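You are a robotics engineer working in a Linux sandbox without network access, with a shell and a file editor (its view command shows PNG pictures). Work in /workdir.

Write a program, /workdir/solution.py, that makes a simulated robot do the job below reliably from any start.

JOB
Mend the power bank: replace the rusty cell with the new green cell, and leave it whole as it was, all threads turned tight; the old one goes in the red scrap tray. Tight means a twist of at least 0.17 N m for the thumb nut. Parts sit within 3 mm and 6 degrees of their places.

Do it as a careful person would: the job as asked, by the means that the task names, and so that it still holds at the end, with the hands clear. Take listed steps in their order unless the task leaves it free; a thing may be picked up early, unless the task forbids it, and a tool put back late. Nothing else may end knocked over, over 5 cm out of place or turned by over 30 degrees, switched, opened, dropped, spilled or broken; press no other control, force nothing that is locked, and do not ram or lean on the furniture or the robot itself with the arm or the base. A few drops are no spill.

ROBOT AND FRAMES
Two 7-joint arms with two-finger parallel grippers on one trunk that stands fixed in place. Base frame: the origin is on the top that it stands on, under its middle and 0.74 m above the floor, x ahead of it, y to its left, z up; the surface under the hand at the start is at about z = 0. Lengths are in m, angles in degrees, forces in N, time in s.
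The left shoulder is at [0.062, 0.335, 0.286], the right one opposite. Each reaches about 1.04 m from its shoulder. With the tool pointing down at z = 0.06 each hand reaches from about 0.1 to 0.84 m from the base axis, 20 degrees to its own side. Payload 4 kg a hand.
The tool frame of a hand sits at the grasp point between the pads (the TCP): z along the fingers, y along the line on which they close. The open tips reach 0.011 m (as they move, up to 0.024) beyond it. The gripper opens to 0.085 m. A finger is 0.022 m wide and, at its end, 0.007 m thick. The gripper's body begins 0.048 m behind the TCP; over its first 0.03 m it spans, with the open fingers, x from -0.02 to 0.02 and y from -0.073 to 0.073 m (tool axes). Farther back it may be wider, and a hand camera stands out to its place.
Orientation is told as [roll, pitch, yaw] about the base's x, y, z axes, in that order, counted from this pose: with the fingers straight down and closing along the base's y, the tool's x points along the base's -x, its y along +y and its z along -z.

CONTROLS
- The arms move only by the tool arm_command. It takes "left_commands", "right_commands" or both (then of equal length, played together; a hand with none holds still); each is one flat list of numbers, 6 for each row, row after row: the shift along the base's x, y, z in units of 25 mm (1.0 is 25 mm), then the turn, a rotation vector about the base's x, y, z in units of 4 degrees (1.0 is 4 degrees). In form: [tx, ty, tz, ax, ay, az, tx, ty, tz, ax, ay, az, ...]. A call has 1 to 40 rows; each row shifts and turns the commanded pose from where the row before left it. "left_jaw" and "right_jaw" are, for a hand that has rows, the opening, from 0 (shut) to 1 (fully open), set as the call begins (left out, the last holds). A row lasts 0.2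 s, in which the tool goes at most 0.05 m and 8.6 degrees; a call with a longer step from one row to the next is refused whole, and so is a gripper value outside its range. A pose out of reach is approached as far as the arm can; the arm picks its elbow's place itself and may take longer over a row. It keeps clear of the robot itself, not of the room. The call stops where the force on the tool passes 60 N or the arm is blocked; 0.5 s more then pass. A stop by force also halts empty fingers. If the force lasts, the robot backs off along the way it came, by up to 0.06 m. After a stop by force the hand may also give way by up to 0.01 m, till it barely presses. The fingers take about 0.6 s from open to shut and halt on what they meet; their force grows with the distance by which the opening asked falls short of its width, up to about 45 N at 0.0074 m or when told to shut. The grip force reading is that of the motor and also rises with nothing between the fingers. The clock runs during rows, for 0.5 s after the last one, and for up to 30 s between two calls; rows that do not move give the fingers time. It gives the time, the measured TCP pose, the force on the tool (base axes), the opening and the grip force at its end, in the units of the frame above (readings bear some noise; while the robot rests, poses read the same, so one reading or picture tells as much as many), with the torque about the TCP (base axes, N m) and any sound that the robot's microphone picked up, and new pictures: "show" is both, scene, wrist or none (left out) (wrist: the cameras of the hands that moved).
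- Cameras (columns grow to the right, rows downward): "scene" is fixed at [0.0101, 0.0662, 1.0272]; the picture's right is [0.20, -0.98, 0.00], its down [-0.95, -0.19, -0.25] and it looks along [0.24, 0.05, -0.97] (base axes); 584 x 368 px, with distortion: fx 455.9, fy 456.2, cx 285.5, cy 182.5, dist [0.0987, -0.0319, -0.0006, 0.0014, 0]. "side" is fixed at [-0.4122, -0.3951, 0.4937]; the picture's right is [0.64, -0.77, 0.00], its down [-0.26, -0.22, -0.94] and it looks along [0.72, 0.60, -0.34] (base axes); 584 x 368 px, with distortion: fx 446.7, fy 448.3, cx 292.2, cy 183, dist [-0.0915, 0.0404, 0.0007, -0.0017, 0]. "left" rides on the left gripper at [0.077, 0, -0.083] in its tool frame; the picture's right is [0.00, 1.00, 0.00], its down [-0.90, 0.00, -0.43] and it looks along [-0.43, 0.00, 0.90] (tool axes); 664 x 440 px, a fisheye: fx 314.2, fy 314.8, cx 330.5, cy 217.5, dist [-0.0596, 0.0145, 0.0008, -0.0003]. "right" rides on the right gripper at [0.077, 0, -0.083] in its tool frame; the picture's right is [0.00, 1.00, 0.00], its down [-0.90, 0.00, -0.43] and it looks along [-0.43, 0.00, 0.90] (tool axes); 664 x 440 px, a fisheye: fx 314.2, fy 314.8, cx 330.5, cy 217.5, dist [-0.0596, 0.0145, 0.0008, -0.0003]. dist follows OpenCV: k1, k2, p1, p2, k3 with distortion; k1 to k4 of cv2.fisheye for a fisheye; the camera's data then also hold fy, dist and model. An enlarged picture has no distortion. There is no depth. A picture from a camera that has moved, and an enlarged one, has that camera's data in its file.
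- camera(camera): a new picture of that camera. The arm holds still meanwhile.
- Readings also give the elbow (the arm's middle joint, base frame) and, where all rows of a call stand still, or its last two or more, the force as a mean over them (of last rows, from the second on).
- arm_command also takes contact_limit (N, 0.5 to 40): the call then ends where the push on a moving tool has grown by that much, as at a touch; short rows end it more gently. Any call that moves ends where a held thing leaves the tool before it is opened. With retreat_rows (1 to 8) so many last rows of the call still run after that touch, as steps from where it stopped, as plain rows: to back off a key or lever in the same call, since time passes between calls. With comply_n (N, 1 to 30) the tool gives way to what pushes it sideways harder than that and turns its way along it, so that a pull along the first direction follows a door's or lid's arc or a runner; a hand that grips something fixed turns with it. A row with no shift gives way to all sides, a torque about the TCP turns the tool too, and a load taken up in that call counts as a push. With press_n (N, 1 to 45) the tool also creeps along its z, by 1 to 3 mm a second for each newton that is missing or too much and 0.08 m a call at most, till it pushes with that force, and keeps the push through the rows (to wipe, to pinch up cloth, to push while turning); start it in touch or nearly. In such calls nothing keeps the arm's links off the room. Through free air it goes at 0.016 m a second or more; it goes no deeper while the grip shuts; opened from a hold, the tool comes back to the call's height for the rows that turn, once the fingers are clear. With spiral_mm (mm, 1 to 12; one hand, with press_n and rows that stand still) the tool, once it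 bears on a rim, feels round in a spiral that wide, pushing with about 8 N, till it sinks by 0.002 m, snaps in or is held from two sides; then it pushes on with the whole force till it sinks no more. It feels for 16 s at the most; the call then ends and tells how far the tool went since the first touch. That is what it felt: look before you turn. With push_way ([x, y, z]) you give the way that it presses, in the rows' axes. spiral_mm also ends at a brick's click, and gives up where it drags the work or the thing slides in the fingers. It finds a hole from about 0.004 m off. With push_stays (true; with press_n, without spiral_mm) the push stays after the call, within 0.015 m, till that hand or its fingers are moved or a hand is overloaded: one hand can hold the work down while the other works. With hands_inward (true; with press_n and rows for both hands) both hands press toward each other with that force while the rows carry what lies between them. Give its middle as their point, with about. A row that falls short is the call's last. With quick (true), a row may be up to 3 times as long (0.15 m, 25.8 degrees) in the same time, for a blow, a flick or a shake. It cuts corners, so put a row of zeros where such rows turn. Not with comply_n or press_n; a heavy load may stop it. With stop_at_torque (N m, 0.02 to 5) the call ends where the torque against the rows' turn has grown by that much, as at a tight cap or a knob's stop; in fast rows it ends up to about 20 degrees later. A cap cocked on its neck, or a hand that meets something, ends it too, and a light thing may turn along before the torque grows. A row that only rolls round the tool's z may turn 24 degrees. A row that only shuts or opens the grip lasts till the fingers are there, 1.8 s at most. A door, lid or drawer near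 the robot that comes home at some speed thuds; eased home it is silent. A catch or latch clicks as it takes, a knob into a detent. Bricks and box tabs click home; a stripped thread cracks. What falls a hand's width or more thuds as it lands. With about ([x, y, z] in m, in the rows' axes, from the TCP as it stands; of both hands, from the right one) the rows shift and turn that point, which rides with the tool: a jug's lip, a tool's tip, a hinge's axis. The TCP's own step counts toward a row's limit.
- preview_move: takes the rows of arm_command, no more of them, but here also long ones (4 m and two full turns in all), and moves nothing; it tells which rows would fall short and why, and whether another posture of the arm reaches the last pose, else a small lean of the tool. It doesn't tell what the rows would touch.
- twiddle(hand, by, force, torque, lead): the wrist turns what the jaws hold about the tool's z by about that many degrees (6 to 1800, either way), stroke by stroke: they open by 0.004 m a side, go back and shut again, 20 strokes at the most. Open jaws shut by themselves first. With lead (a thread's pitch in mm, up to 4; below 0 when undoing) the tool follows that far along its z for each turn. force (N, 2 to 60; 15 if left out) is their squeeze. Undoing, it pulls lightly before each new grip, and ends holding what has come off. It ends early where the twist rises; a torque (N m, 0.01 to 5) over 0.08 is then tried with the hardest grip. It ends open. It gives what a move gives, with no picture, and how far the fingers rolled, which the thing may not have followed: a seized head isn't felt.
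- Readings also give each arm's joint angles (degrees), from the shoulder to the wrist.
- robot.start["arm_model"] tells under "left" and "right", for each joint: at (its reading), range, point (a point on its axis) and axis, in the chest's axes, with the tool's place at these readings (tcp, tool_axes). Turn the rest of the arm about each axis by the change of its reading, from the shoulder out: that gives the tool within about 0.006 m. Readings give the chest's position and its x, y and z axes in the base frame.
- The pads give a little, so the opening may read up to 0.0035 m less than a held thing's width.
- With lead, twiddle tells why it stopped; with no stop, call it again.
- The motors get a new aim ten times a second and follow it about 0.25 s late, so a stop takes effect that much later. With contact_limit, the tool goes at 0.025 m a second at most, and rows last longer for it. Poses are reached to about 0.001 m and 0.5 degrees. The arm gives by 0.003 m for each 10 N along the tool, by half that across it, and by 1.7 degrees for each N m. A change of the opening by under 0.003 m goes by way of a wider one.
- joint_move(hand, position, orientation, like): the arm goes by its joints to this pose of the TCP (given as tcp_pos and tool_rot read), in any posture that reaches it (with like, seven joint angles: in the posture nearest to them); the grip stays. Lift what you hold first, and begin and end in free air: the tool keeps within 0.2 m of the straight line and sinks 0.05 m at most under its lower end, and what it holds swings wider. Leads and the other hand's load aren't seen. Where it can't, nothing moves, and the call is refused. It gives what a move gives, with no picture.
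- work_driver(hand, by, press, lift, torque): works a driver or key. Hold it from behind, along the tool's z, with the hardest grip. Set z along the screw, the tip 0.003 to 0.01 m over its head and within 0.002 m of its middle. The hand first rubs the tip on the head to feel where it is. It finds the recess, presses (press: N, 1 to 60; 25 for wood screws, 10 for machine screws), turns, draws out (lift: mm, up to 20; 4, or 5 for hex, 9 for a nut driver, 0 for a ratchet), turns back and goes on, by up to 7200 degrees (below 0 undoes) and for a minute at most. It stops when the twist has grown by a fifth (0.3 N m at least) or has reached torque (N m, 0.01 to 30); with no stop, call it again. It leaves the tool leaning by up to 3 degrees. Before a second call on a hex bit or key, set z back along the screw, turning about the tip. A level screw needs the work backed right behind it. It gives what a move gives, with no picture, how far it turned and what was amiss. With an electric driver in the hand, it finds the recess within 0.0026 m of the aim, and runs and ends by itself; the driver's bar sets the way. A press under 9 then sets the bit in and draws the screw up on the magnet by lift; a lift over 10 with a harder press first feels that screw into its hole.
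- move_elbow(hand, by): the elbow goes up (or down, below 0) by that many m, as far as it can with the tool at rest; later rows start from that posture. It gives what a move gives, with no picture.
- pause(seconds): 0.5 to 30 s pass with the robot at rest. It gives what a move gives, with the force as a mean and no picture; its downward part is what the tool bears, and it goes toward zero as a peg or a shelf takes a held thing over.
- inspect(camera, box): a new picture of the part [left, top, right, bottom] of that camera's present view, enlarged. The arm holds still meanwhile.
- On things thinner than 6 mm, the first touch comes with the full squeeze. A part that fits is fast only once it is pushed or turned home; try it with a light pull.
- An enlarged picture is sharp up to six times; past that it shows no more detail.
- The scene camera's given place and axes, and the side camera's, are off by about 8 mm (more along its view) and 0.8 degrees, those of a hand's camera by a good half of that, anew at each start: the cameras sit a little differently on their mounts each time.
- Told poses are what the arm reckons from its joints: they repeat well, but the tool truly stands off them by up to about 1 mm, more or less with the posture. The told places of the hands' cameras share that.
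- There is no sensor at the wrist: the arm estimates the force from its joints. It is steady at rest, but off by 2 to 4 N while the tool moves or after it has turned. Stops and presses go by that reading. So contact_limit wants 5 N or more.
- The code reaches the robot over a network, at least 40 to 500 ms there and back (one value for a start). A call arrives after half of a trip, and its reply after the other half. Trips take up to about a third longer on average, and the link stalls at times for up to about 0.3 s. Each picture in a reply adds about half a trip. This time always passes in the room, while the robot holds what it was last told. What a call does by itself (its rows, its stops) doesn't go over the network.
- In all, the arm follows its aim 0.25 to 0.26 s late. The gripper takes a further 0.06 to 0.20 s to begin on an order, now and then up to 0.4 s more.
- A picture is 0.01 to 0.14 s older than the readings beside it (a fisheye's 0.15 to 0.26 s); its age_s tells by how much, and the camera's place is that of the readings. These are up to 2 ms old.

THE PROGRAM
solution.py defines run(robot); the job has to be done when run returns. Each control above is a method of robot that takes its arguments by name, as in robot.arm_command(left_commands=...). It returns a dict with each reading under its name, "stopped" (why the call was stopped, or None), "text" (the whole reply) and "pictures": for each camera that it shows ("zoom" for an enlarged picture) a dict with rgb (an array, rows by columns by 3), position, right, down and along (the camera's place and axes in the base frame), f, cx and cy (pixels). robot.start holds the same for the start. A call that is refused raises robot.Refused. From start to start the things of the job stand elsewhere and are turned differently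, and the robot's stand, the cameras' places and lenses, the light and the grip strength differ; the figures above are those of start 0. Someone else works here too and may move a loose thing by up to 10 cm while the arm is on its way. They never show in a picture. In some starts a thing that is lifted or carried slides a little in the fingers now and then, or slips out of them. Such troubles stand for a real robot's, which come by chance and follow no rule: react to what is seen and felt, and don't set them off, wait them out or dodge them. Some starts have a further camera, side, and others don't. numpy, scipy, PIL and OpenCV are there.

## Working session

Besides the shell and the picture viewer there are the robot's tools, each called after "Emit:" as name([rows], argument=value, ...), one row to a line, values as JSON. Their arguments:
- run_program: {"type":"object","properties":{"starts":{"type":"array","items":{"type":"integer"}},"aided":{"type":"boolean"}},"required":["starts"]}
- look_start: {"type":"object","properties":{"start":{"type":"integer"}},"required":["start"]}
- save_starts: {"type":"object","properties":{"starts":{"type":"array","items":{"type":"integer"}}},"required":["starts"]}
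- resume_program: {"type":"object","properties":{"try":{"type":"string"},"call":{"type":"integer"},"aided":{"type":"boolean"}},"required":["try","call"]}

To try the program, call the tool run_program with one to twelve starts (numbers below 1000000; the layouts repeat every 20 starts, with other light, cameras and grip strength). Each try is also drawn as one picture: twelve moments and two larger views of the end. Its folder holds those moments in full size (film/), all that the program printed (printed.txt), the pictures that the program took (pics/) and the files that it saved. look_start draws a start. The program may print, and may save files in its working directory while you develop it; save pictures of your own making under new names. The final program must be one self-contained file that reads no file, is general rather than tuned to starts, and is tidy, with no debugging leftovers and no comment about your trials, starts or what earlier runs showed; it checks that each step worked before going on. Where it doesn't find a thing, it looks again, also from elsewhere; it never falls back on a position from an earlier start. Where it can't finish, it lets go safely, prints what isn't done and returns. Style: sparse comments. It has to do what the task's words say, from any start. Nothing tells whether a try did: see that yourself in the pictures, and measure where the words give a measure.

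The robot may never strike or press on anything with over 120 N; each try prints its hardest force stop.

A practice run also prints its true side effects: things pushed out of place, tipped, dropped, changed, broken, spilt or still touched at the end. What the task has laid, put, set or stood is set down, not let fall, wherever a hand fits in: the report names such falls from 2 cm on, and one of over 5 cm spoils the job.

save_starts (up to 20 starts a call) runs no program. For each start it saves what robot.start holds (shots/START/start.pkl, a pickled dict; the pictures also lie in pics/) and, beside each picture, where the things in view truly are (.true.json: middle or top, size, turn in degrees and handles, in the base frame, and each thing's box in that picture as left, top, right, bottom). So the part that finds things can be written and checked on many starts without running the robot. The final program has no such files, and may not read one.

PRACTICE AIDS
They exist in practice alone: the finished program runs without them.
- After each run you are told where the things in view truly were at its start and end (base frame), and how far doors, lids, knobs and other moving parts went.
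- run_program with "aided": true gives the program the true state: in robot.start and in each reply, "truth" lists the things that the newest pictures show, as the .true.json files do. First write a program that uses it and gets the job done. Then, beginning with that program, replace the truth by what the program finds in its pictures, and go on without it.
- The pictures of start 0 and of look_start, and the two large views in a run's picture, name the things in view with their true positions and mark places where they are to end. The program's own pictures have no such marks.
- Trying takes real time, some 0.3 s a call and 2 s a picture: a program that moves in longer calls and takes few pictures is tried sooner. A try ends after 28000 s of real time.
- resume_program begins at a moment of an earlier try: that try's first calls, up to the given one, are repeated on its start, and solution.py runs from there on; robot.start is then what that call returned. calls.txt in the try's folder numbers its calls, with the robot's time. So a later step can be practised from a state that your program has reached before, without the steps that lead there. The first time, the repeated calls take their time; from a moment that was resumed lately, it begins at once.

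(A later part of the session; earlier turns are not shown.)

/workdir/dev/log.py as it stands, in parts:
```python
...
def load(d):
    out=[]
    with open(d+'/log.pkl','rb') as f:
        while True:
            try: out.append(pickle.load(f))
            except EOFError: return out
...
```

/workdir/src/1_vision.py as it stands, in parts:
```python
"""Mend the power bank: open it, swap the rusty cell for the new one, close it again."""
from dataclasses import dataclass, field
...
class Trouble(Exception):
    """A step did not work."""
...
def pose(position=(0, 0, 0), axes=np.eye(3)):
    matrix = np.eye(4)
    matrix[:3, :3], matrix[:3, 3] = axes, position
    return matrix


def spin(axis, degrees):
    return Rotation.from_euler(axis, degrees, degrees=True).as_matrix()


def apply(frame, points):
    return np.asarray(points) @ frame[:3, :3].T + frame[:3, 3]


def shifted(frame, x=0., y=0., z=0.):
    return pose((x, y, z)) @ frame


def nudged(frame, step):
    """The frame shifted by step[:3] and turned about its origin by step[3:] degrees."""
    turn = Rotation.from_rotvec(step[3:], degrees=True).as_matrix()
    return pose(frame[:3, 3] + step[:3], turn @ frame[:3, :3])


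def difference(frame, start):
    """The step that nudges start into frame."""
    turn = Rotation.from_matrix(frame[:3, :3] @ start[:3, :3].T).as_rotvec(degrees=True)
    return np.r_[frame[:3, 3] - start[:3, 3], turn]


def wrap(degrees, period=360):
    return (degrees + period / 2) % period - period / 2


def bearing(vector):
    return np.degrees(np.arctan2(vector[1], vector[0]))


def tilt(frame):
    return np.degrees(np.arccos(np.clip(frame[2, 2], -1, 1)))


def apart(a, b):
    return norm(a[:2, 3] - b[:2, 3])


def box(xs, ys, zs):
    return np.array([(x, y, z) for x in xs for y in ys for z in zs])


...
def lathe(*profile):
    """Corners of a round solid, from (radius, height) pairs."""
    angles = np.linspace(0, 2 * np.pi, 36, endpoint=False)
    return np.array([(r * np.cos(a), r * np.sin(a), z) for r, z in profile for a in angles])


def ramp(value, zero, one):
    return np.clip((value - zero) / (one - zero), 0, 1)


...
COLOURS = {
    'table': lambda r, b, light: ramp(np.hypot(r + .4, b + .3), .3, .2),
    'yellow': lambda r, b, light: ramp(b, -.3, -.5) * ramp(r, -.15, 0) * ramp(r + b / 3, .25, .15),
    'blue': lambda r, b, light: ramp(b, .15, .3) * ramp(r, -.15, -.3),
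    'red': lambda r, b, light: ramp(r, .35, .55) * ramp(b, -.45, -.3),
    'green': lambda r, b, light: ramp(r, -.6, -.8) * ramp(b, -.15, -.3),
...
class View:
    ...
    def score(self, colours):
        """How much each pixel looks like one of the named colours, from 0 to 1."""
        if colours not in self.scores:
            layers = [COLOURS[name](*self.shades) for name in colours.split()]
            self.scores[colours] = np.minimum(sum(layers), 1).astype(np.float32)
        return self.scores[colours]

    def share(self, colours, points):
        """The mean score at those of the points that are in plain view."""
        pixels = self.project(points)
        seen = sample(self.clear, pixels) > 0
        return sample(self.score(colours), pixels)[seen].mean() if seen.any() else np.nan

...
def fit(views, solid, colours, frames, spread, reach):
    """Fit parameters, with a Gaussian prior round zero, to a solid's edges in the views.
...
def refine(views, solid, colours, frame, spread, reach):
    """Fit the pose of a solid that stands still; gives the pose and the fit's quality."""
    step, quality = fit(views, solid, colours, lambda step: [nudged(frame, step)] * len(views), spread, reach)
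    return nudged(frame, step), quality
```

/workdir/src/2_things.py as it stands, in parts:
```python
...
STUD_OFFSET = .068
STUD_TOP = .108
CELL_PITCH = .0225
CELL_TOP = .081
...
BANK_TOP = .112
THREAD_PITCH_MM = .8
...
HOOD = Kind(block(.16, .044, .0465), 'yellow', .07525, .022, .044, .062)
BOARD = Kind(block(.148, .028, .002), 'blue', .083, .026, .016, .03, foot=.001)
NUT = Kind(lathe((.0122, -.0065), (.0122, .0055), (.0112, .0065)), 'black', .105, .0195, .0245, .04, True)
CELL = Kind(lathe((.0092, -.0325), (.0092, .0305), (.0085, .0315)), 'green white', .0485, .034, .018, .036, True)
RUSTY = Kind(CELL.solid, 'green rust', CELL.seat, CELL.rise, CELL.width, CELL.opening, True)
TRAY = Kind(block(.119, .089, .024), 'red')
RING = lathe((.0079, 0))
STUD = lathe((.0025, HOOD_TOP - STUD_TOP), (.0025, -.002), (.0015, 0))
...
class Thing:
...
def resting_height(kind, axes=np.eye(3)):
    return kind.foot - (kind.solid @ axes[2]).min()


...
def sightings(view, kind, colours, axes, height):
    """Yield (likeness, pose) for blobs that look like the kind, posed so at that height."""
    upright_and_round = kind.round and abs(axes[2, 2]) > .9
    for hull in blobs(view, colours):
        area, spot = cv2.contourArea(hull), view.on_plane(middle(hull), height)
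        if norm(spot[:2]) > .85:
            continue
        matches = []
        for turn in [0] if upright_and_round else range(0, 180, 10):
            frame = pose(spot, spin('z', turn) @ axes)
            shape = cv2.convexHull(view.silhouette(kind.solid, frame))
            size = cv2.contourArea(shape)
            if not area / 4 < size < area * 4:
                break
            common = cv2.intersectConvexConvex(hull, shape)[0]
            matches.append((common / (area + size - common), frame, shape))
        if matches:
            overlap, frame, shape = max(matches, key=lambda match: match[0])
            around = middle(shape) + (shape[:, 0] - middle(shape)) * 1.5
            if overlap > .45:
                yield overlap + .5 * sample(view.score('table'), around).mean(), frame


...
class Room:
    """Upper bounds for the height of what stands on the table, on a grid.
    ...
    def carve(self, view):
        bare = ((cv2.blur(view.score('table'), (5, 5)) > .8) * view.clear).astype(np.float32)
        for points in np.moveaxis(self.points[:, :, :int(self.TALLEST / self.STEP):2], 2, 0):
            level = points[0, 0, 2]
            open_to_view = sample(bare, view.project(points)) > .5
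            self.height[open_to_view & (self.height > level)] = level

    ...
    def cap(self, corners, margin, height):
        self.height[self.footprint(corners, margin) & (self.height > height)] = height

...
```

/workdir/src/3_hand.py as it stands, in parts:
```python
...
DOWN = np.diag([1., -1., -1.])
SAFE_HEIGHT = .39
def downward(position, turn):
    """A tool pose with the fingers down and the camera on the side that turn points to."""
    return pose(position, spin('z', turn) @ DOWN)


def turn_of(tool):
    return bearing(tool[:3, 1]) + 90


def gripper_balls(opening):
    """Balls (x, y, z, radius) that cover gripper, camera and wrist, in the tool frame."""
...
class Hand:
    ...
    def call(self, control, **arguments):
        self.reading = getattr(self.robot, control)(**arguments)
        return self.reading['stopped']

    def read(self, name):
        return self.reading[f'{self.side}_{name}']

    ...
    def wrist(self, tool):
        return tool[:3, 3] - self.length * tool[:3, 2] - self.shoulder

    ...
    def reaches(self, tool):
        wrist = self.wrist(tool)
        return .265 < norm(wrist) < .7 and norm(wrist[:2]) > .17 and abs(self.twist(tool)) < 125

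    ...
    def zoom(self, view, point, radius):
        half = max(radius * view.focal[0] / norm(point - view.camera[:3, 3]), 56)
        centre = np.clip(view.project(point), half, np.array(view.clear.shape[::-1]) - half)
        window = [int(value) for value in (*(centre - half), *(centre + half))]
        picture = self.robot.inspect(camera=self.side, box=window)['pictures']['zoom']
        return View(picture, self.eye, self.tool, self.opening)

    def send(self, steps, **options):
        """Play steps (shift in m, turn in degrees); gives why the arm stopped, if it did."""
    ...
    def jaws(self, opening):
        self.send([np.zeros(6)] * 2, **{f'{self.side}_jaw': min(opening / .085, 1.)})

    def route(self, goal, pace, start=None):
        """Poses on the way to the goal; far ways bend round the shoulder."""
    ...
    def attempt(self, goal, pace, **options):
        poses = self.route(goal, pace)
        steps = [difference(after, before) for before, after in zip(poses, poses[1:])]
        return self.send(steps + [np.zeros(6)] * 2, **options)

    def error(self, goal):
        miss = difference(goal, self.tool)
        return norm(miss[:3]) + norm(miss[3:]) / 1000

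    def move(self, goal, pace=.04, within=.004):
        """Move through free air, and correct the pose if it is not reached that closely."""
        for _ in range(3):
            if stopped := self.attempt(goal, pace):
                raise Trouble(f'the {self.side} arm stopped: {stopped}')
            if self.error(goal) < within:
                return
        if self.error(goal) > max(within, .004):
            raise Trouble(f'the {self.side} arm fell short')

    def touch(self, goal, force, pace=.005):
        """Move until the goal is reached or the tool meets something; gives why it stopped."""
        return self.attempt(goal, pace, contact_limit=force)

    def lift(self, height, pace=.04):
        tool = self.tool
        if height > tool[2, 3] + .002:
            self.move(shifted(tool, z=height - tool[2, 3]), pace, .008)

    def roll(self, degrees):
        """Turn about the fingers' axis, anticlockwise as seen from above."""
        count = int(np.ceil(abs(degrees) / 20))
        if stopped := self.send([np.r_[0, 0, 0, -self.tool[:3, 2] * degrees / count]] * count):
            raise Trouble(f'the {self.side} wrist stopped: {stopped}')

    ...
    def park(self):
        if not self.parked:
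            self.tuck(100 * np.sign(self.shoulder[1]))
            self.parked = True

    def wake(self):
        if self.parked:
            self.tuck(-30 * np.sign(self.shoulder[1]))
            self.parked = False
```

View /workdir/pics/m1.png

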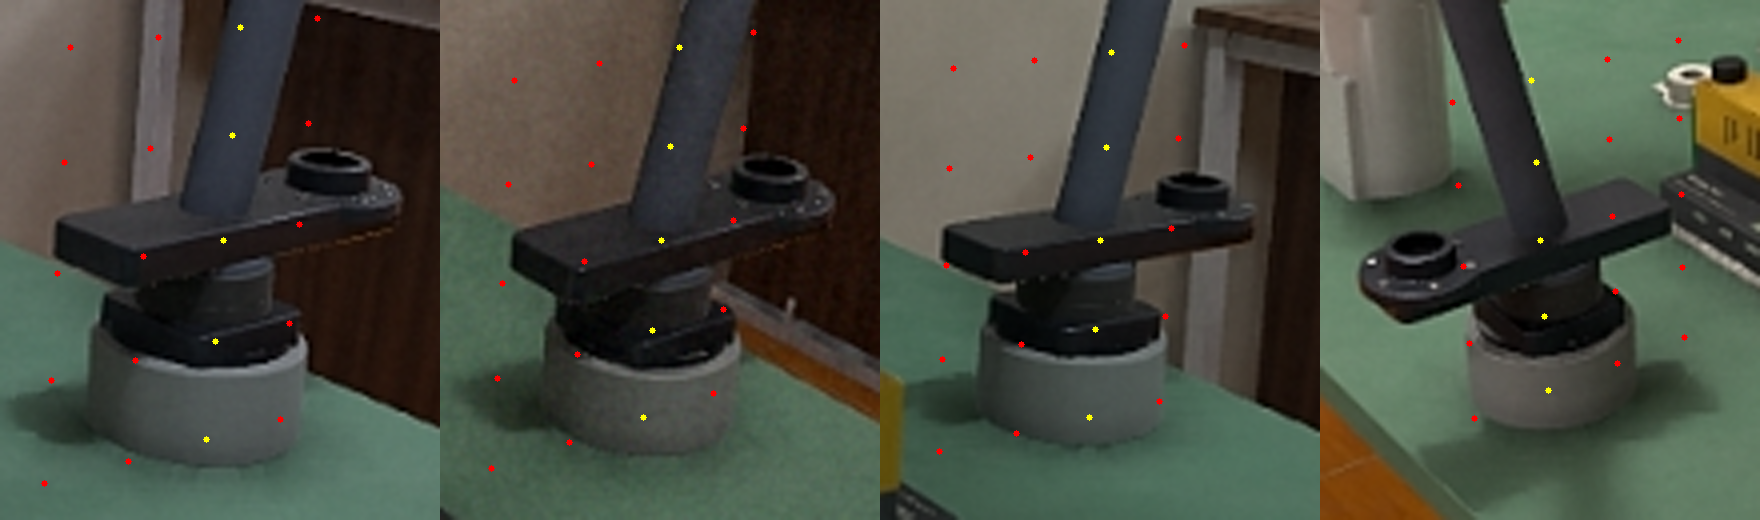

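```bash
cd /workdir && python3 - <<'E'
s=open('src/1_vision.py').read()
s=s.replace("ramp(np.hypot(r + .4, b + .3), .3, .2)","ramp(np.hypot(r + .4, b + .3), .15, .09)").replace("ramp(r, .35, .55) * ramp(b, -.45, -.3)","ramp(r, .35, .55) * ramp(b, -.7, -.5)")
open('src/1_vision.py','w').write(s)
s=open('src/2_things.py').read()
s=s.replace("""        bare = ((cv2.blur(view.score('table'), (5, 5)) > .8) * view.clear).astype(np.float32)
""","""        patches, _ = ndimage.label((cv2.blur(view.score('table'), (5, 5)) > .8) * view.clear)
        bare = ((patches > 0) & (np.bincount(patches.ravel())[patches] > 4000)).astype(np.float32)
""").replace("        if norm(spot[:2]) > .85:\n","        if norm(spot[:2]) > .8 or spot[0] < -.03:\n")
open('src/2_things.py','w').write(s)
s=open('src/3_hand.py').read()
a=s.index("    def move(self"); b=s.index("    def touch(self")
s=s[:a]+'''    def move(self, goal, pace=.04, within=.004):
        """Move through free air."""
        for _ in range(2):
            if stopped := self.attempt(goal, pace):
                raise Trouble(f'the {self.side} arm stopped: {stopped}')
            if self.error(goal) < within:
                return
        raise Trouble(f'the {self.side} arm fell short')

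    def align(self, goal):
        """Come to the goal finely; always from above, so that the joints' play lies one way."""
        self.move(goal, .02)
        hop, rest = np.array([0, 0, .004, 0, 0, 0]), np.zeros(6)
        for _ in range(3):
            miss = difference(goal, self.tool)
            if norm(miss[:2]) < .0004 and norm(miss[3:]) < .4:
                return
            self.send([hop + miss * .7, rest, -hop, rest])

'''+s[b:]
s=s.replace("""    def lift(self, height, pace=.04):
        tool = self.tool
        if height > tool[2, 3] + .002:
            self.move(shifted(tool, z=height - tool[2, 3]), pace, .008)
""","""    def lift(self, height, pace=.04):
        if height > self.tool[2, 3] + .002:
            self.move(at_least(self.tool, height), pace, .008)
""").replace("""def turn_of(tool):""","""def at_least(tool, height):
    return shifted(tool, z=max(height - tool[2, 3], 0))


def turn_of(tool):""").replace("return .265 < norm(wrist) < .7 and","return .262 < norm(wrist) < .715 and")
open('src/3_hand.py','w').write(s)
E
cat > src/4_job.py <<'E'


# ---------------------------------------------------------------- seeing and getting about

TRUNK = [box((-.1, .082), (-.025, .025), (0, .12)), box((-.046, .046), (-.046, .046), (0, .07)),
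         box((-.04, .02), (-.02, .02), (0, .44))]
SURVEY = [(.33, .18), (.36, 0), (.27, -.16)]
LOWEST_TRAVEL = .105


class Worker:
    """Looks for things, and carries them clear of one another."""

    def __init__(self, robot):
        self.hands = [Hand(robot, 'right'), Hand(robot, 'left')]
        self.hand = None
        self.room = Room()
        self.bank = None
        self.hood, self.board = Thing('hood', HOOD), Thing('contact board', BOARD)
        self.nuts = [Thing('first thumb nut', NUT), Thing('second thumb nut', NUT)]
        self.cell, self.rusty, self.tray = Thing('new cell', CELL), Thing('rusty cell', RUSTY), Thing('tray', TRAY)
        self.things = [self.hood, self.board, *self.nuts, self.cell, self.rusty, self.tray]
        self.load = self.hold = None

    def in_bank(self, frame):
        along, across, up = (inv(self.bank) @ frame)[:3, 3]
        return abs(along) < .085 and abs(across) < .025 and up > .04

    def space(self, *but):
        solids = TRUNK + [lathe((.05, 0), (.05, .36)) + hand.shoulder * (1, 1, 0) for hand in self.hands]
        if self.bank is not None:
            solids.append(apply(self.bank, box((-.08, .08), (-.022, .022), (0, BANK_TOP))))
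        return self.room.space(solids + [thing.corners for thing in self.things
                                         if thing.pose is not None and thing not in (self.load, *but)])

    def clearances(self, space, tool, opening):
        balls = gripper_balls(opening)
        if self.load:
            corners = apply(self.hold, self.load.kind.solid)
            points = np.vstack([corners[::max(len(corners) // 12, 1)], self.hold[:3, 3]])
            points = np.vstack([points, (points + points[::-1]) / 2, (points + np.roll(points, 4, 0)) / 2])
            balls = np.vstack([balls, np.c_[points, np.zeros(len(points))]])
        return space(apply(tool, balls[:, :3])) - balls[:, 3]

    def travel(self, goal):
        """Go to the goal, as low as the things on the way allow."""
        hand, space = self.hand, self.space()
        for height in np.arange(LOWEST_TRAVEL, SAFE_HEIGHT + .01, .01):
            start, end = at_least(hand.tool, height), at_least(goal, height)
            room = np.array([self.clearances(space, tool, hand.opening) for tool in hand.route(end, .015, start)])
            ends = np.minimum(room[0], room[-1])
            ends[len(gripper_balls(0)):] = ends[:3] = ends[4:7] = 1
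            if np.all(room > np.minimum(ends - .003, .01)):
                break
        pace = .025 if self.load else .04
        hand.lift(start[2, 3], pace)
        hand.move(end, pace)
        if end[2, 3] > goal[2, 3]:
            hand.move(goal, pace)

    def look(self):
        view = self.hand.look()
        self.room.carve(view)
        return view

    def look_from(self, tool):
        """Take a picture from that pose, or from the nearest one above it that is free and in reach."""
        space = self.space()
        raised = [shifted(tool, z=rise) for rise in np.arange(0, max(SAFE_HEIGHT - tool[2, 3], 0) + .01, .02)]
        options = [tool for tool in raised if self.hand.reaches(tool)]
        if not options:
            raise Trouble('a place to look from is out of reach')
        self.travel(min(options, key=lambda tool: tool[2, 3] / 4 - min(
            self.clearances(space, tool, self.hand.opening).min(), .01)))
        return self.look()

    def survey(self):
        """Pictures of the whole work area."""
        self.hand.lift(min(SAFE_HEIGHT, self.hand.tool[2, 3] + .1))
        return [self.look_from(downward((x, y * np.sign(self.hand.shoulder[1]), SAFE_HEIGHT), 0)) for x, y in SURVEY]

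    def use(self, hand):
        """Work with this hand from now on; the other one gets out of the way."""
        if hand is not self.hand:
            for other in self.hands:
                if other is not hand:
                    other.park()
            hand.wake()
            self.hand = hand
        if self.bank is not None and not hand.eye.calibrated:
            self.calibrate(self.survey())

    def calibrate(self, views):
        """Find how the camera sits on the hand, from pictures taken all round over the hood."""
        hand, hood = self.hand, self.hood
        hand.jaws(.085)

        def adjust(views, reach):
            mount, start = hand.eye.mount, hood.pose
            step, quality = fit(
                views, HOOD.solid, HOOD.colours,
                lambda step: [view.camera @ inv(view.told @ nudged(mount, step[:6])) @ nudged(start, step[6:])
                              for view in views], (.007, .007, .008, .6, .6, .6, .015, .015, 0, 0, 0, 6), reach)
            hand.eye.mount, hood.pose = nudged(mount, step[:6]), nudged(start, step[6:])
            return quality

        adjust(views, .02)
        close = []
        for twist, height in (-110, .17), (-100, .07), (-45, .09), (0, .07), (10, .17), (50, .09), (105, .07), (110, .17):
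            turn = bearing(hood.pose[:3, 3] - hand.shoulder) + twist
            along = .06 * np.cos(np.radians(turn - bearing(hood.pose[:, 0])))
            above = downward(apply(hood.pose, (along, 0, 0)) * (1, 1, 0) + (0, 0, hood.top + height), turn)
            above = above @ pose((-.077, 0, 0))
            if any(hand.reaches(at_least(above, height)) for height in (0, .3)):
                close.append(self.look_from(above))
                adjust(views + close, .025)
        if len(close) < 4 or np.median(adjust(close, .004)) < .55:
            hand.eye.mount = pose()
            raise Trouble('the pictures of the hood do not agree')
        hand.eye.calibrated = True
        return views + close

    def candidates(self, thing, views):
        """Poses at which the pictures show something like the thing, the likeliest first."""
        kind = thing.kind
        rests = [(np.eye(3), resting_height(kind))]
        found = []
        for view in views:
            for axes, height in rests:
                for likeness, frame in sightings(view, kind, kind.colours.replace(' white', ''), axes, height):
                    spread = (.01, .01, .001, 0, 0, 0 if kind.round else 10)
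                    frame, quality = refine(views, kind.solid, kind.colours, frame, spread, .01)
                    others = [other for other in self.things if other is not thing and other.pose is not None]
                    if np.sort(quality)[-2:].mean() > .5 and all(apart(frame, other.pose) > .012 for other in others):
                        found.append((likeness + quality.mean(), frame))
        return [frame for _, frame in sorted(found, key=lambda item: -item[0])]

    def search(self, thing, views=()):
        """Find a thing that is not where it was thought to be."""
        for take_pictures in (lambda: views), self.survey:
            if found := self.candidates(thing, take_pictures()):
                if thing.pose is not None and found[0][:2, 0] @ thing.pose[:2, 0] < 0:
                    found[0] = pose(found[0][:3, 3], spin('z', 180) @ found[0][:3, :3])
                self.note(thing, found[0])
                return
        raise Trouble(f'the {thing.name} is not to be seen')

    def note(self, thing, frame):
        thing.pose = frame
        if thing.corners[:, 2].min() < .01:
            self.room.cap(thing.corners, .015, 0)

    def close_views(self, tool, top, back):
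        """Two pictures over a thing of that height, the last from above the tool pose."""
        hover = at_least(tool, max(top + .06, LOWEST_TRAVEL))
        return [self.look_from(hover @ pose((-shift, 0, 0))) for shift in (back, 0)]

    def locate(self, thing, tool):
        """Measure the thing's pose from close by; gives whether it was where it was thought to be."""
        kind = thing.kind
        views = self.close_views(tool, thing.top, .055 if kind.round else .025)
        spread = (.004, .004, .002, 0, 0, 0) if kind.round else (.004, .004, .002, 1, 1, 3)
        frame, quality = refine(views, kind.solid, kind.colours, thing.pose, spread, .007)
        if quality.min() < .45:
            self.search(thing, views[-1:])
            return False
        self.note(thing, frame)
        return True

    # ------------------------------------------------------------ taking and putting

    def awkwardness(self, hand, space, tool, opening):
        if not (hand.reaches(tool) and hand.reaches(shifted(tool, z=.07))):
            return np.inf
        crowding = np.sum(np.maximum(.025 - self.clearances(space, tool, opening)[:len(gripper_balls(0))], 0) ** 2)
        stretch = max(abs(norm(hand.wrist(tool)) - .48) - .18, 0)
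        return crowding * 1e4 + stretch * 50 + (hand.twist(tool) / 110) ** 2 + ((180 - tilt(tool)) / 18) ** 2

    def choose_grip(self, thing, goals):
        """Pick the hand, and the tool's pose on the thing, that suit both taking and putting it."""
        kind, space, cleared = thing.kind, self.space(thing), self.space(thing, self.tray)
        free = kind.round and (kind is NUT or not self.in_bank(thing.pose))
        pitches = (0, -15, 15, -30, 30) if free and not self.in_bank(thing.pose) else (0,)
        options = []
        for hand in self.hands:
            for pitch in pitches:
                for turn in range(0, 360, 15) if free else (0, 180):
                    turned = pose(axes=spin('z', turn))
                    grip = (pose((0, 0, kind.rise - .013 + abs(pitch) / 8000), spin('y', pitch))
                            @ pose((0, 0, .013), DOWN))
                    frame, grip = (thing.pose @ turned, grip) if kind.round else (thing.pose, turned @ grip)
                    cost = self.awkwardness(hand, space, frame @ grip, kind.opening)
                    options.append((cost + 12 * (hand is not self.hand), hand, frame, grip))
        options = sorted(options, key=lambda option: option[0])
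        best = np.inf, None, None, None
        for cost, hand, frame, grip in options:
            if cost < best[0]:
                cost += min(extra + self.awkwardness(hand, cleared, goal @ grip, kind.opening) for extra, goal in goals)
                best = min(best, (cost, hand, frame, grip), key=lambda option: option[0])
        cost, hand, frame, grip = best
        if hand is None:
            raise Trouble(f'the {thing.name} or its place is out of reach')
        self.use(hand)
        if kind.round:
            thing.pose = frame
        return grip

    def approach(self, thing, goals):
        """Get over the thing with open fingers; gives the tool's pose on it."""
        for _ in range(4):
            grip, expected = self.choose_grip(thing, goals), thing.pose
            self.hand.lift(LOWEST_TRAVEL)
            self.hand.jaws(thing.kind.opening)
            if self.locate(thing, thing.pose @ grip) and apart(expected, thing.pose) < .01:
                return grip
        raise Trouble(f'the {thing.name} does not keep its place')

    def close_on(self, thing, tool):
        hand = self.hand
        hand.align(at_least(tool, thing.top + .036))
        if hand.touch(tool, 9) and hand.tool[2, 3] > tool[2, 3] + .003:
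            raise Trouble(f'the fingers met something over the {thing.name}')
        hand.jaws(0)
        if abs(hand.opening - thing.kind.width + .001) > .004:
            raise Trouble(f'the fingers missed the {thing.name}')

    def take(self, thing, tool):
        self.close_on(thing, tool)
        self.load, self.hold = thing, inv(self.hand.tool) @ thing.pose
        self.hold[1, 3] = 0

    def raise_load(self, height):
        """Lift straight up until the load's underside is at that height."""
        hand = self.hand
        rise = height - apply(hand.tool @ self.hold, self.load.kind.solid)[:, 2].min()
        if rise > 0 and (stopped := hand.touch(shifted(hand.tool, z=rise), 20)):
            raise Trouble(f'the {self.load.name} does not come away: {stopped}')

    def check_hold(self):
        """See how the load sits in the fingers."""
        hand, kind = self.hand, self.load.kind
        view = self.look()
        spread = (.002, .001, .002, 0, 4, 0) if kind.round else (.003, .001, .003, .7, 4, 1)
        step, quality = fit([view], kind.solid, kind.colours,
                            lambda step: [view.tool @ nudged(self.hold, step)], spread, .006)
        if hand.opening < kind.width - .006:
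            raise Trouble(f'the {self.load.name} slipped out')
        if quality[0] > .4:
            self.hold = nudged(self.hold, step)

    def bring(self, goal, clearance):
        """Carry the load to that height over its goal."""
        self.raise_load(BANK_TOP + .012 if self.in_bank(self.hand.tool @ self.hold) else .03)
        self.check_hold()
        self.travel(shifted(goal, z=clearance) @ inv(self.hold))
        self.check_hold()

    def gap(self, goal):
        return (self.hand.tool @ self.hold)[2, 3] - goal[2, 3]

    def let_go(self, goal):
        hand, thing = self.hand, self.load
        hand.jaws(thing.kind.opening)
        self.load = None
        self.note(thing, goal)
        hand.move(at_least(hand.tool, thing.top + .04), .012)

    def choose_goal(self, goals):
        space, hand = self.space(self.tray), self.hand
        costs = [extra + self.awkwardness(hand, space, goal @ inv(self.hold), self.load.kind.opening)
                 + abs(wrap(turn_of(goal @ inv(self.hold)) - turn_of(hand.tool))) / 180 for extra, goal in goals]
        if min(costs) == np.inf:
            raise Trouble(f'the place for the {self.load.name} is out of reach')
        return goals[int(np.argmin(costs))][1]

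    def set_down(self, goals):
        goal, hand = self.choose_goal(goals), self.hand
        self.bring(goal, .04)
        hand.move(shifted(goal, z=.015) @ inv(self.hold), .012)
        touched = hand.touch(shifted(goal, z=-.008) @ inv(self.hold), 6, .003)
        if not touched or abs(self.gap(goal)) > .007:
            raise Trouble(f'the {self.load.name} did not come to rest')
        self.let_go(goal)

    def free_places(self, thing, hand=None):
        """Poses on bare table near the bank for a thing to wait at, with a cost each."""
        kind, space = thing.kind, self.space(thing)
        grid = np.stack(np.meshgrid(np.arange(.08, .6, .02), np.arange(-.45, .46, .02), [0]), -1).reshape(-1, 3)
        if hand:
            grid = grid[abs(norm((grid - hand.shoulder)[:, :2], axis=1) - .46) < .17]
        length, width, _ = kind.solid.max(0)
        footprint = box(np.linspace(-length, length, 9), np.linspace(-width, width, 3), [0])
        places = []
        for turn in [0] if kind.round else range(0, 180, 30):
            room = space(grid[:, None] + footprint @ spin('z', turn).T).min(axis=1)
            cost = 5 * norm(grid - self.bank[:3, 3], axis=1) + 3000 * np.maximum(.06 - room, 0) ** 2
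            places += [(cost[i], grid[i], turn) for i in np.argsort(cost)[:25] if room[i] > .02]
        if not places:
            raise Trouble(f'there is no room for the {thing.name}')
        return [(cost, pose(spot + (0, 0, resting_height(kind)), spin('z', turn + more)))
                for cost, spot, turn in sorted(places, key=lambda place: place[0])[:40]
                for more in range(0, 360, 45 if kind.round else 180)]


# ---------------------------------------------------------------- the job

STROKE = 220
TIGHT = .27
NUT_ENTRY = .0048


def ring_of_offsets(*radii):
    return [(0, 0)] + [(radius * np.cos(angle), radius * np.sin(angle)) for radius in radii
                       for angle in np.radians((0, 180, 60, 240, 120, 300))]


class Job(Worker):
    slot = None

    def seat(self, kind, along=0.):
        return self.bank @ pose((along, 0, kind.seat))

    def find_bank(self):
        self.use(self.hands[0])
        views = self.survey()
        found = [item for view in views for item in sightings(view, HOOD, HOOD.colours, np.eye(3), HOOD.seat)]
        if not found:
            raise Trouble('the power bank is not to be seen')
        self.hood.pose = max(found, key=lambda item: item[0])[1]
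        pictures = self.calibrate(views)
        self.room = Room()
        for view in pictures:
            self.room.carve(view)
        self.bank = shifted(self.hood.pose, z=-HOOD.seat)
        self.room.cap(self.hood.corners, .03, BANK_TOP)
        self.board.pose = self.seat(BOARD)
        for nut, side in zip(self.nuts, (1, -1)):
            nut.pose = self.seat(NUT, side * STUD_OFFSET)
        self.search(self.tray, views)
        self.search(self.cell, views)

    def turn_nut(self, degrees, strokes, grip):
        """Turn the gripped nut in long strokes of the wrist; ends open."""
        hand = self.hand
        axis = hand.tool
        for stroke in range(strokes):
            if stroke:
                hand.roll(-degrees)
                hand.move(pose(axis[:3, 3] + (0, 0, stroke * degrees / 360 * THREAD_PITCH_MM / 1000), axis[:3, :3]))
                hand.jaws(grip)
            hand.roll(degrees)
            hand.jaws(.033)

    def over_stud(self, frame, twist):
        return downward(frame[:3, 3] + (0, 0, NUT.rise), bearing(frame[:3, 3] - self.hand.shoulder) + twist)

    def unscrew(self, nut):
        self.choose_grip(nut, [(0, nut.pose)])
        hand = self.hand
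        hand.lift(LOWEST_TRAVEL)
        hand.jaws(NUT.opening)
        if not self.locate(nut, self.over_stud(nut.pose, -STROKE / 2)):
            raise Trouble(f'the {nut.name} is not on its stud')
        self.close_on(nut, self.over_stud(nut.pose, -STROKE / 2))
        self.turn_nut(STROKE, 8, 0)
        hand.roll(-STROKE / 2)
        for _ in range(3):
            stopped = hand.call('twiddle', hand=hand.side, by=-900, lead=-THREAD_PITCH_MM, force=25)
            if stopped and 'come off' in stopped:
                break
        else:
            raise Trouble(f'the {nut.name} does not come off')
        hand.jaws(0)
        self.load, self.hold = nut, inv(pose((0, 0, NUT.rise), DOWN))
        self.set_down(self.free_places(nut, hand))

    def lay_aside(self, thing):
        grip = self.approach(thing, self.free_places(thing))
        self.take(thing, thing.pose @ grip)
        self.set_down(self.free_places(thing, self.hand))

    def read_cells(self):
        """Measure the bank by its cells' white rings; gives the pictures and the rings' heights by slot."""
        ends = [self.seat(CELL) @ pose((0, 0, CELL.rise), spin('z', turn) @ DOWN) for turn in (0, 180)]
        self.hand.lift(LOWEST_TRAVEL)
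        self.hand.jaws(.06)
        views = self.close_views(min(ends, key=lambda tool: abs(self.hand.twist(tool))), BANK_TOP - .01, .05)
        rings = {}
        for slot in range(-2, 3):
            expected = self.bank @ pose((slot * CELL_PITCH, 0, CELL_TOP - .001))
            frame, quality = refine(views, RING, 'white', expected, (.002, .002, .002, 0, 0, 0), .004)
            if quality.min() > .55:
                rings[slot] = frame[:3, 3]
        if len(rings) < 3:
            raise Trouble('the cells are not to be seen')
        direction, centre = np.polyfit(list(rings), list(rings.values()), 1)
        self.bank = pose(centre * (1, 1, 0), spin('z', bearing(direction)))
        return views, {slot: ring[2] for slot, ring in rings.items()}

    def tray_places(self):
        return [(20 * np.hypot(x, y) + 1, self.tray.pose @ pose((x, y, .004 - .012 + resting_height(RUSTY)), spin('z', turn)))
                for x in (-.03, 0, .03) for y in (-.017, 0, .017) for turn in range(0, 360, 30)]

    def scrap_rusty_cell(self):
        views, _ = self.read_cells()
        top = lathe((.003, CELL_TOP), (.006, CELL_TOP))
        rust = {slot: np.nanmean([view.share('rust', apply(self.bank, top + (slot * CELL_PITCH, 0, 0))) for view in views])
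                for slot in range(-2, 3)}
        self.slot = max(rust, key=rust.get)
        if rust[self.slot] < .3:
            raise Trouble('no cell looks rusty')
        self.rusty.pose = self.seat(RUSTY, self.slot * CELL_PITCH)
        grip = self.choose_grip(self.rusty, self.tray_places())
        self.hand.jaws(RUSTY.opening)
        self.travel(at_least(self.rusty.pose @ grip, BANK_TOP + .04))
        self.take(self.rusty, self.rusty.pose @ grip)
        self.set_down(self.tray_places())

    def fit_on(self, goal, entry, force, slack, offsets):
        """Lower the load into its seat, feeling round where it catches at the entry height."""
        hand, thing = self.hand, self.load
        self.bring(goal, max(entry, BANK_TOP - apply(goal, thing.kind.solid)[:, 2].min()) + .012)
        for x, y in offsets:
            aim = shifted(goal, x, y)
            hand.align(shifted(aim, z=entry + .004) @ inv(self.hold))
            hand.touch(shifted(hand.tool, z=-entry - .008), force, .004)
            if self.gap(goal) < slack:
                return
            hand.move(shifted(hand.tool, z=max(entry + .006 - self.gap(goal), .004)), .01)
            self.check_hold()
        raise Trouble(f'the {thing.name} does not go into its place')

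    def insert_cell(self):
        def sockets():
            return [(0, self.seat(CELL, self.slot * CELL_PITCH) @ pose(axes=spin('z', turn))) for turn in (0, 180)]

        self.choose_grip(self.cell, sockets())
        self.read_cells()
        grip = self.approach(self.cell, sockets())
        self.take(self.cell, self.cell.pose @ grip)
        goal = self.choose_goal(sockets())
        self.fit_on(goal, .036, 8, .004, ring_of_offsets(.0018))
        self.let_go(goal)
        _, heights = self.read_cells()
        if abs(heights.get(self.slot, 0) - np.median(list(heights.values()))) > .002:
            raise Trouble('the new cell does not stand in its socket')

    def put_back(self, thing, entry, slack):
        seats = [(0, self.seat(thing.kind)), (8, self.seat(thing.kind) @ pose(axes=spin('z', 180)))]
        grip = self.approach(thing, seats)
        self.take(thing, thing.pose @ grip)
        goal = self.choose_goal(seats)
        self.fit_on(goal, entry, 10, slack, ring_of_offsets(.0013))
        self.let_go(goal)
        if not self.locate(thing, goal @ grip) or abs(thing.pose[2, 3] - goal[2, 3]) > .002 or tilt(thing.pose) > 1.5:
            raise Trouble(f'the {thing.name} does not lie home')

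    def screw_on(self, nut, side):
        seat = self.hood.pose @ pose((side * STUD_OFFSET, 0, NUT.seat - HOOD.seat))
        seat = pose((*seat[:2, 3], NUT.seat))
        grip = self.approach(nut, [(0, seat @ pose(axes=spin('z', turn))) for turn in range(0, 360, 90)])
        hand = self.hand
        self.take(nut, nut.pose @ grip)
        goal = self.over_stud(seat, STROKE / 2) @ inv(grip)
        self.bring(goal, .045)
        views = []
        for back in .03, 0:
            view = self.look_from(shifted(goal, z=.04) @ grip @ pose((-back, 0, 0)))
            views.append(hand.zoom(view, seat[:3, 3], .012))
        stud, quality = refine(views, STUD, 'bare', pose((*seat[:2, 3], STUD_TOP)), (.001, .001, .0004, 0, 0, 0), .002)
        goal[:2, 3] = stud[:2, 3]
        self.fit_on(goal, NUT_ENTRY + .005, 6, NUT_ENTRY + .002, ring_of_offsets(.001, .002))
        self.load, nut.pose = None, goal
        self.turn_nut(-STROKE, 8, .02)
        hand.roll(STROKE / 2)
        for _ in range(3):
            stopped = hand.call('twiddle', hand=hand.side, by=720, lead=THREAD_PITCH_MM, torque=TIGHT, force=15)
            if stopped and 'torque' in stopped:
                break
        else:
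            raise Trouble(f'the {nut.name} does not come tight')
        hand.jaws(NUT.opening)
        hand.lift(BANK_TOP + .04, .012)
        if not self.locate(nut, self.over_stud(goal, 0)) or nut.pose[2, 3] > NUT.seat + .0015:
            raise Trouble(f'the {nut.name} is not down on the hood')

    def steps(self):
        return [('find the power bank', self.find_bank),
                ('take off the first nut', lambda: self.unscrew(self.nuts[0])),
                ('take off the second nut', lambda: self.unscrew(self.nuts[1])),
                ('lift off the hood', lambda: self.lay_aside(self.hood)),
                ('lift off the contact board', lambda: self.lay_aside(self.board)),
                ('put the rusty cell in the tray', self.scrap_rusty_cell),
                ('put in the new cell', self.insert_cell),
                ('put back the contact board', lambda: self.put_back(self.board, .026, .008)),
                ('put back the hood', lambda: self.put_back(self.hood, .012, .003)),
                ('tighten the first nut', lambda: self.screw_on(self.nuts[0], 1)),
                ('tighten the second nut', lambda: self.screw_on(self.nuts[1], -1))]


def run(robot):
    job = Job(robot)
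    for name, step in job.steps():
        step()
    job.hand.lift(.25)
E
cat > dev/harness.py <<'E'


# ================= dev harness =================
import pickle as _pk, traceback as _tb, time as _time, sys as _sys
np.set_printoptions(suppress=True,linewidth=200)
_REC=None
class Rec:
    def __init__(s, r):
        s.r=r; s.start=r.start; s.Refused=r.Refused; s.n=0; s.t=r.start.get('time',0); s.truth=[]
        s.f=open('log.pkl','wb'); s.dump('start',{},r.start)
    def dump(s,name,k,out):
        o={a:b for a,b in out.items() if a!='pictures'}
        o['pictures']={c:{a:(b if a!='rgb' else None) for a,b in p.items()} for c,p in (out.get('pictures') or {}).items()}
        _pk.dump((s.n,name,k,o),s.f); s.f.flush()
        if out.get('truth'): s.truth=out['truth']
        s.t=out.get('time',s.t); st=out.get('stopped') or ''
        if (st and 'contact' not in st[:60] and 'touch' not in st[:60]) or out.get('heard'): say(f'{name}:',st[:110],out.get('heard') or '')
    def __getattr__(s,name):
        f=getattr(s.r,name)
        def g(**k):
            out=f(**k); s.n+=1; s.dump(name,k,out); return out
        return g
def say(*a): print(f'[{_REC.n} {_REC.t:.0f}s]' if _REC else '',*a)
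_NAMES={'hood':'yellow hood','contact board':'board','first thumb nut':'nut','second thumb nut':'nut','new cell':'green cell','rusty cell':'rusty','tray':'red scrap'}
def _mm(v): return np.round(np.asarray(v)*1e3,1)
def _vs(thing,frame):
    c=[t for t in _REC.truth if _NAMES[thing.name] in t['name'] and 'centre' in t]
    if not c: return ''
    t=min(c,key=lambda t:norm(np.array(t['centre'])-frame[:3,3]))
    return f"err {_mm(frame[:3,3]-t['centre'])} yaw {0 if thing.kind.round else wrap(bearing(frame[:,0])-t['yaw'],180):.1f} Ttilt {t['tilt']}"
_lastq=[None]
def _wrapfn(name,post):
    f=globals()[name]
    def g(*a,**k):
        r=f(*a,**k); post(r,*a,**k); return r
    globals()[name]=g
def _wrap(cls,name,post=None,pre=None):
    if not hasattr(cls,name): return
    f=getattr(cls,name)
    def g(self,*a,**k):
        x=pre(self,*a,**k) if pre else None
        r=f(self,*a,**k)
        if post: post(self,x,r,*a,**k)
        return r
    setattr(cls,name,g)
def _q(r,*a,**k): _lastq[0]=np.round(r[1],2)
_wrapfn('fit',_q)
def _rf(r,views,solid,col,frame,*a):
    if solid is STUD: say('   stud',_mm(r[0][:3,3]),'moved',_mm(r[0][:3,3]-frame[:3,3]),np.round(r[1],2))
    if solid is RING: _rings.append(f'{_mm((inv(frame)@r[0])[:3,3])}q{r[1].min():.1f}')
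_rings=[]
_wrapfn('refine',_rf)
def _rc(s,x,r,*a): say('   cells',*_rings,'bank',_mm(s.bank[:2,3]),round(bearing(s.bank[:,0]),2)); _rings.clear()
_wrap(Job,'read_cells',_rc)
_wrap(Worker,'locate',lambda s,x,r,t,*a,**k: say('   locate',t.name,r,_mm(t.pose[:3,3]),f'{bearing(t.pose[:,0]):.1f} tilt {tilt(t.pose):.1f}',_lastq[0],_vs(t,t.pose)))
_wrap(Worker,'search',lambda s,x,r,t,*a,**k: say('   search',t.name,_mm(t.pose[:3,3]),f'{bearing(t.pose[:,0]):.0f} tilt {tilt(t.pose):.0f}',_vs(t,t.pose)))
_wrap(Worker,'calibrate',lambda s,x,r,*a: say('   calib',s.hand.side,np.round(difference(s.hand.eye.mount,pose())*[1e3,1e3,1e3,1,1,1],2),_lastq[0],_vs(s.hood,s.hood.pose)))
_wrap(Worker,'check_hold',lambda s,x,r,*a,**k: say('   hold',s.load.name,_mm(s.hold[:3,3]),'d',np.round(difference(s.hold,x)*[1e3,1e3,1e3,1,1,1],1),_lastq[0],f'w {s.hand.opening}',_vs(s.load,s.hand.tool@s.hold)),lambda s,*a,**k:s.hold.copy())
_wrap(Worker,'choose_grip',lambda s,x,r,t,*a,**k: say('   grip',t.name,s.hand.side,f'turn {turn_of(t.pose@r):.0f} lean {180-tilt(t.pose@r):.0f}'))
_wrap(Worker,'let_go',None,lambda s,g,*a,**k: say('   let go',s.load.name,_mm(g[:3,3]),f'{bearing(g[:,0]):.0f} gap',_mm(s.gap(g))))
_wrap(Hand,'align',lambda s,x,r,g,*a,**k: say('     align',_REC.n-x,np.round(difference(s.tool,g)*[1e3,1e3,1e3,1,1,1],1)),lambda s,*a,**k:_REC.n)
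_wrap(Hand,'touch',lambda s,x,r,g,*a,**k: say('     touch',bool(r),_mm(s.tool[:3,3]-g[:3,3]),'z',_mm(s.tool[2,3]),'F',s.read('contact_force')))
_steps=Job.steps
def _steps2(self):
    def w(name,f):
        def g():
            say('==',name)
            try: return f()
            except Trouble as e: say('!! TROUBLE',e); raise
        return name,g
    return [w(*s) for s in _steps(self)]
Job.steps=_steps2
_run=run
def run(robot):
    global _REC
    out=_sys.stdout; _sys.stdout=open('out.txt','w',1); _REC=Rec(robot); t0=_time.time()
    try: _run(_REC)
    except Exception: print(_tb.format_exc()); print('CRASH',_tb.format_exc().splitlines()[-1],file=out)
    say('end; real',round(_time.time()-t0)); _sys.stdout=out
    print('troubles',open('out.txt').read().count('!! TROUBLE'),'not done' if 'Not done' in open('out.txt').read() else '')
E
cat > dev/build.sh <<'E'
#!/bin/bash
cd /workdir
if [ "$1" = final ]; then cat src/[1-9]_*.py > solution.py; else cat src/[1-9]_*.py dev/harness.py > solution.py; fi
python3 -c "import solution" && wc -l solution.py
E
chmod +x dev/build.sh; dev/build.sh; python3 -m pyflakes solution.py 2>&1 | head
```

```text
1163 solution.py
python3.13: No module named pyflakes
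```

Emit:
run_program(starts=[3], aided=true)

```text
start 3: the program ran to its end; ended at 413 s after 188 calls; force stops 0; side effects: none; picture: runs/015_start3/film.png
truly, at the start (base frame, m): green cell middle [0.353, 0.054, 0.033], turned -60.0 degrees; yellow hood middle [0.228, 0.06, 0.075], turned -90.0 degrees; thumb nut middle [0.228, 0.128, 0.105], turned -90.0 degrees; thumb nut middle [0.228, -0.008, 0.105], turned -90.0 degrees; scrap top [0.318, -0.19, 0.004], turned -90.0 degrees; leaflet middle [0.587, 0.03, 0.133], turned -93.0 degrees; ring binder middle [0.588, -0.49, 0.159], turned -90.0 degrees; red scrap tray middle [0.318, -0.19, 0.012], turned -90.0 degrees; power bank middle [0.212, 0.06, 0.056], turned -90.0 degrees; magnifying glass middle [0.618, 0.48, 0.009], turned -65.0 degrees
truly, at the end (base frame, m): green cell middle [0.228, 0.104, 0.049], turned -90.0 degrees; green cell middle [0.228, 0.082, 0.049], turned -90.0 degrees; green cell middle [0.353, 0.054, 0.033], turned -60.0 degrees; green cell middle [0.227, 0.037, 0.049], turned -90.0 degrees; green cell middle [0.228, 0.014, 0.049], turned -90.0 degrees; blue contact board middle [0.405, 0.19, 0.006], turned -89.0 degrees; yellow hood middle [0.1, 0.17, 0.023], turned -120.0 degrees; thumb nut middle [0.319, -0.051, 0.007], turned 159.0 degrees; thumb nut middle [0.32, 0.149, 0.007], turned 31.0 degrees; rusty cell middle [0.227, 0.059, 0.049], turned -90.0 degrees; scrap top [0.318, -0.19, 0.004], turned -90.0 degrees; leaflet middle [0.587, 0.03, 0.133], turned -93.0 degrees; power bank middle [0.211, 0.059, 0.056], turned -90.0 degrees; magnifying glass middle [0.618, 0.48, 0.009], turned -65.0 degrees; red scrap tray middle [0.318, -0.19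, 0.012], turned -90.0 degrees; white key middle [0.309, 0.608, 0.007], turned -73.0 degrees
CRASH <run_path>.Trouble: the right arm stopped: stopped in row 2 (right hand): the held thing left the tool; the commanded pose is now the measured one
troubles 1
```

```bash
cd /workdir; cat $(ls -d runs/*_start3 | tail -1)/out.txt | cut -c1-200
```

```text
[0 0s] == find the power bank
[33 55s]    calib right [ 3.81 -7.56 10.04  0.21  0.08  0.23] [0.86 0.87 0.88 0.88 0.89 0.89 0.88 0.9 ] err [ 0.5 -0.2  0.2] yaw -0.4 Ttilt 0
[33 55s]    search tray [ 318.8 -191.9   12.5] 89 tilt 0 err [ 0.8 -1.9  0.5] yaw -0.6 Ttilt 0
[33 55s]    search new cell [355.1  53.2  32.2] 0 tilt 0 err [ 2.1 -0.8 -0.8] yaw 0.0 Ttilt 0
[33 55s] == take off the first nut
[33 55s]    grip first thumb nut right turn -0 lean 0
[38 67s]    locate first thumb nut True [228.5 128.6 105.6] -0.4 tilt 0.0 [0.85 0.7 ] err [0.5 0.6 0.6] yaw 0.0 Ttilt 0
[39 68s]      align 1 [-0.1  0.1 -0.   0.1 -0.1 -0.2]
[40 70s]      touch False [ 0.4  0.  -0.4] z 124.7 F [0.3, 2.4, -1.8]
[80 195s] twiddle: it has come off its thread and is still held 
[82 198s]      touch False [0.1 0.4 0.7] z 150.9 F [1.4, 0.9, -0.1]
[83 198s]    hold first thumb nut [-0.3 -0.3 18.2] d [-0.3 -0.3 -1.3  0.  -0.3  0. ] [0.63] w 0.0248 err [0.9 0.2 0.7] yaw 0.0 Ttilt 1
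[86 208s]    hold first thumb nut [ 0.1 -0.2 17.4] d [ 0.3  0.2 -0.8  0.  -0.2  0. ] [0.76] w 0.0248 err [0.7 1.2 1.2] yaw 0.0 Ttilt 1
[88 212s] arm_command: stopped in row 7 (right hand): the force on the tool changed by as much as was asked; the commanded pose now l 
[88 212s]      touch True [-0.7 -0.3  9.6] z 25.5 F [1.6, 0.6, 1.0]
[88 212s]    let go first thumb nut [320.  -50.    6.5] 0 gap 1.6
[90 215s] == take off the second nut
[90 215s]    grip second thumb nut right turn -0 lean 0
[97 223s]    locate second thumb nut True [229.6  -9.1 107.7] -0.4 tilt 0.0 [0.92 0.68] err [ 0.6 -0.1  2.7] yaw 0.0 Ttilt 0
[98 225s]      align 1 [ 0.   0.  -0.3 -0.2 -0.2 -0.1]
[99 227s]      touch False [-0.4  0.2  0.9] z 128.1 F [-2.0, -1.1, 2.0]
[139 333s] twiddle: it has come off its thread and is still held 
[141 336s]      touch False [ 0.4  0.5 -0.2] z 149.9 F [-1.9, 0.7, 0.5]
[142 336s]    hold second thumb nut [ 0.9 -0.1 20.3] d [ 0.9 -0.1  0.8  0.   0.3  0. ] [0.67] w 0.0245 err [ 1.3 -0.2  1.6] yaw 0.0 Ttilt 1
[145 345s]    hold second thumb nut [ 0.3 -0.3 19.9] d [-0.5 -0.3 -0.4  0.   0.1  0. ] [0.71] w 0.0245 err [0.4 0.5 2.4] yaw 0.0 Ttilt 0
[147 349s] arm_command: stopped in row 7 (right hand): the force on the tool changed by as much as was asked; the commanded pose now l 
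[147 349s]      touch True [ 0.  -0.5 10.5] z 28.9 F [2.4, 0.1, -0.9]
[147 349s]    let go second thumb nut [320.  150.    6.5] 45 gap 2.5
[149 352s] == lift off the hood
[149 352s]    grip hood right turn 90 lean 0
[156 360s]    locate hood True [227.8  59.3  76.1] 89.8 tilt 0.4 [0.98 0.94] err [-0.2  0.3  1.1] yaw -0.2 Ttilt 0
[158 363s]      align 2 [-0.1  0.1 -0.5 -0.1 -0.2 -0.1]
[159 366s]      touch False [ 0.1 -0.3  0.3] z 98.4 F [0.2, 0.6, 0.1]
[161 372s]      touch False [-0.5 -0.2  0.1] z 170.0 F [-0.6, 0.1, -1.4]
[162 372s]    hold hood [-0.4 -0.5 21.6] d [-0.2 -0.5 -0.6 -0.1 -0.7  0. ] [0.96] w 0.0439 err [ 0.  -0.1  1.4] yaw -0.2 Ttilt 0
[165 377s]    hold hood [-0.4 -0.5 22.2] d [-0.   0.   0.6 -0.1  0.3  0. ] [0.98] w 0.0439 err [-0.4  0.   1.6] yaw -0.1 Ttilt 0
[167 381s] arm_command: stopped in row 8 (right hand): the force on the tool changed by as much as was asked; the commanded pose now l 
[167 381s]      touch True [0.1 0.4 9.4] z 46.8 F [-1.3, -2.0, 1.3]
[167 381s]    let go hood [100.  170.   23.2] 60 gap 1.4
[169 385s] == lift off the contact board
[169 385s]    grip contact board right turn 90 lean 0
[178 396s]    locate contact board True [227.4  59.2  83. ] 89.5 tilt 0.2 [0.94 0.95] err [ 0.4  0.2 -4. ] yaw -0.5 Ttilt 0
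[182 402s]      align 4 [ 0.2  0.2  0.2  0.3 -0.  -0.2]
[183 404s]      touch False [-0.7 -0.3 -0.5] z 108.5 F [-0.5, 1.0, 0.1]
[185 408s]      touch False [-0.2  0.  -0.3] z 150.6 F [-1.0, -1.0, 0.2]
[186 408s]    hold contact board [-0.  -0.2 24.4] d [-0.4 -0.2 -1.2 -0.1  1.  -0.1] [0.95] w 0.016 err [ 0.7 -0.2 -2.8] yaw -0.4 Ttilt 1
[187 412s] arm_command:  thud
[188 413s] arm_command: stopped in row 2 (right hand): the held thing left the tool; the commanded pose is now the measured one 
[188 413s] !! TROUBLE the right arm stopped: stopped in row 2 (right hand): the held thing left the tool; the commanded pose is now the measured one
Traceback (most recent call last):
  File "solution.py", line 1160, in run
    try: _run(_REC)
         ~~~~^^^^^^
  File "solution.py", line 1082, in run
    step()
    ~~~~^^
  File "solution.py", line 1151, in g
    try: return f()
                ~^^
  File "solution.py", line 1070, in <lambda>
    ('lift off the contact board', lambda: self.lay_aside(self.board)),
                                           ~~~~~~~~~~~~~~^^^^^^^^^^^^
  File "solution.py", line 958, in lay_aside
    self.set_down(self.free_places(thing, self.hand))
    ~~~~~~~~~~~~~^^^^^^^^^^^^^^^^^^^^^^^^^^^^^^^^^^^^
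  File "solution.py", line 856, in set_down
    self.bring(goal, .04)
    ~~~~~~~~~~^^^^^^^^^^^
  File "solution.py", line 833, in bring
    self.travel(shifted(goal, z=clearance) @ inv(self.hold))
    ~~~~~~~~~~~^^^^^^^^^^^^^^^^^^^^^^^^^^^^^^^^^^^^^^^^^^^^^
  File "solution.py", line 637, in travel
    hand.move(goal, pace)
    ~~~~~~~~~^^^^^^^^^^^^
  File "solution.py", line 534, in move
    raise Trouble(f'the {self.side} arm stopped: {stopped}')
<run_path>.Trouble: the right arm stopped: stopped in row 2 (right hand): the held thing left the tool; the commanded pose is now the measured one

[188 413s] end; real 648
```

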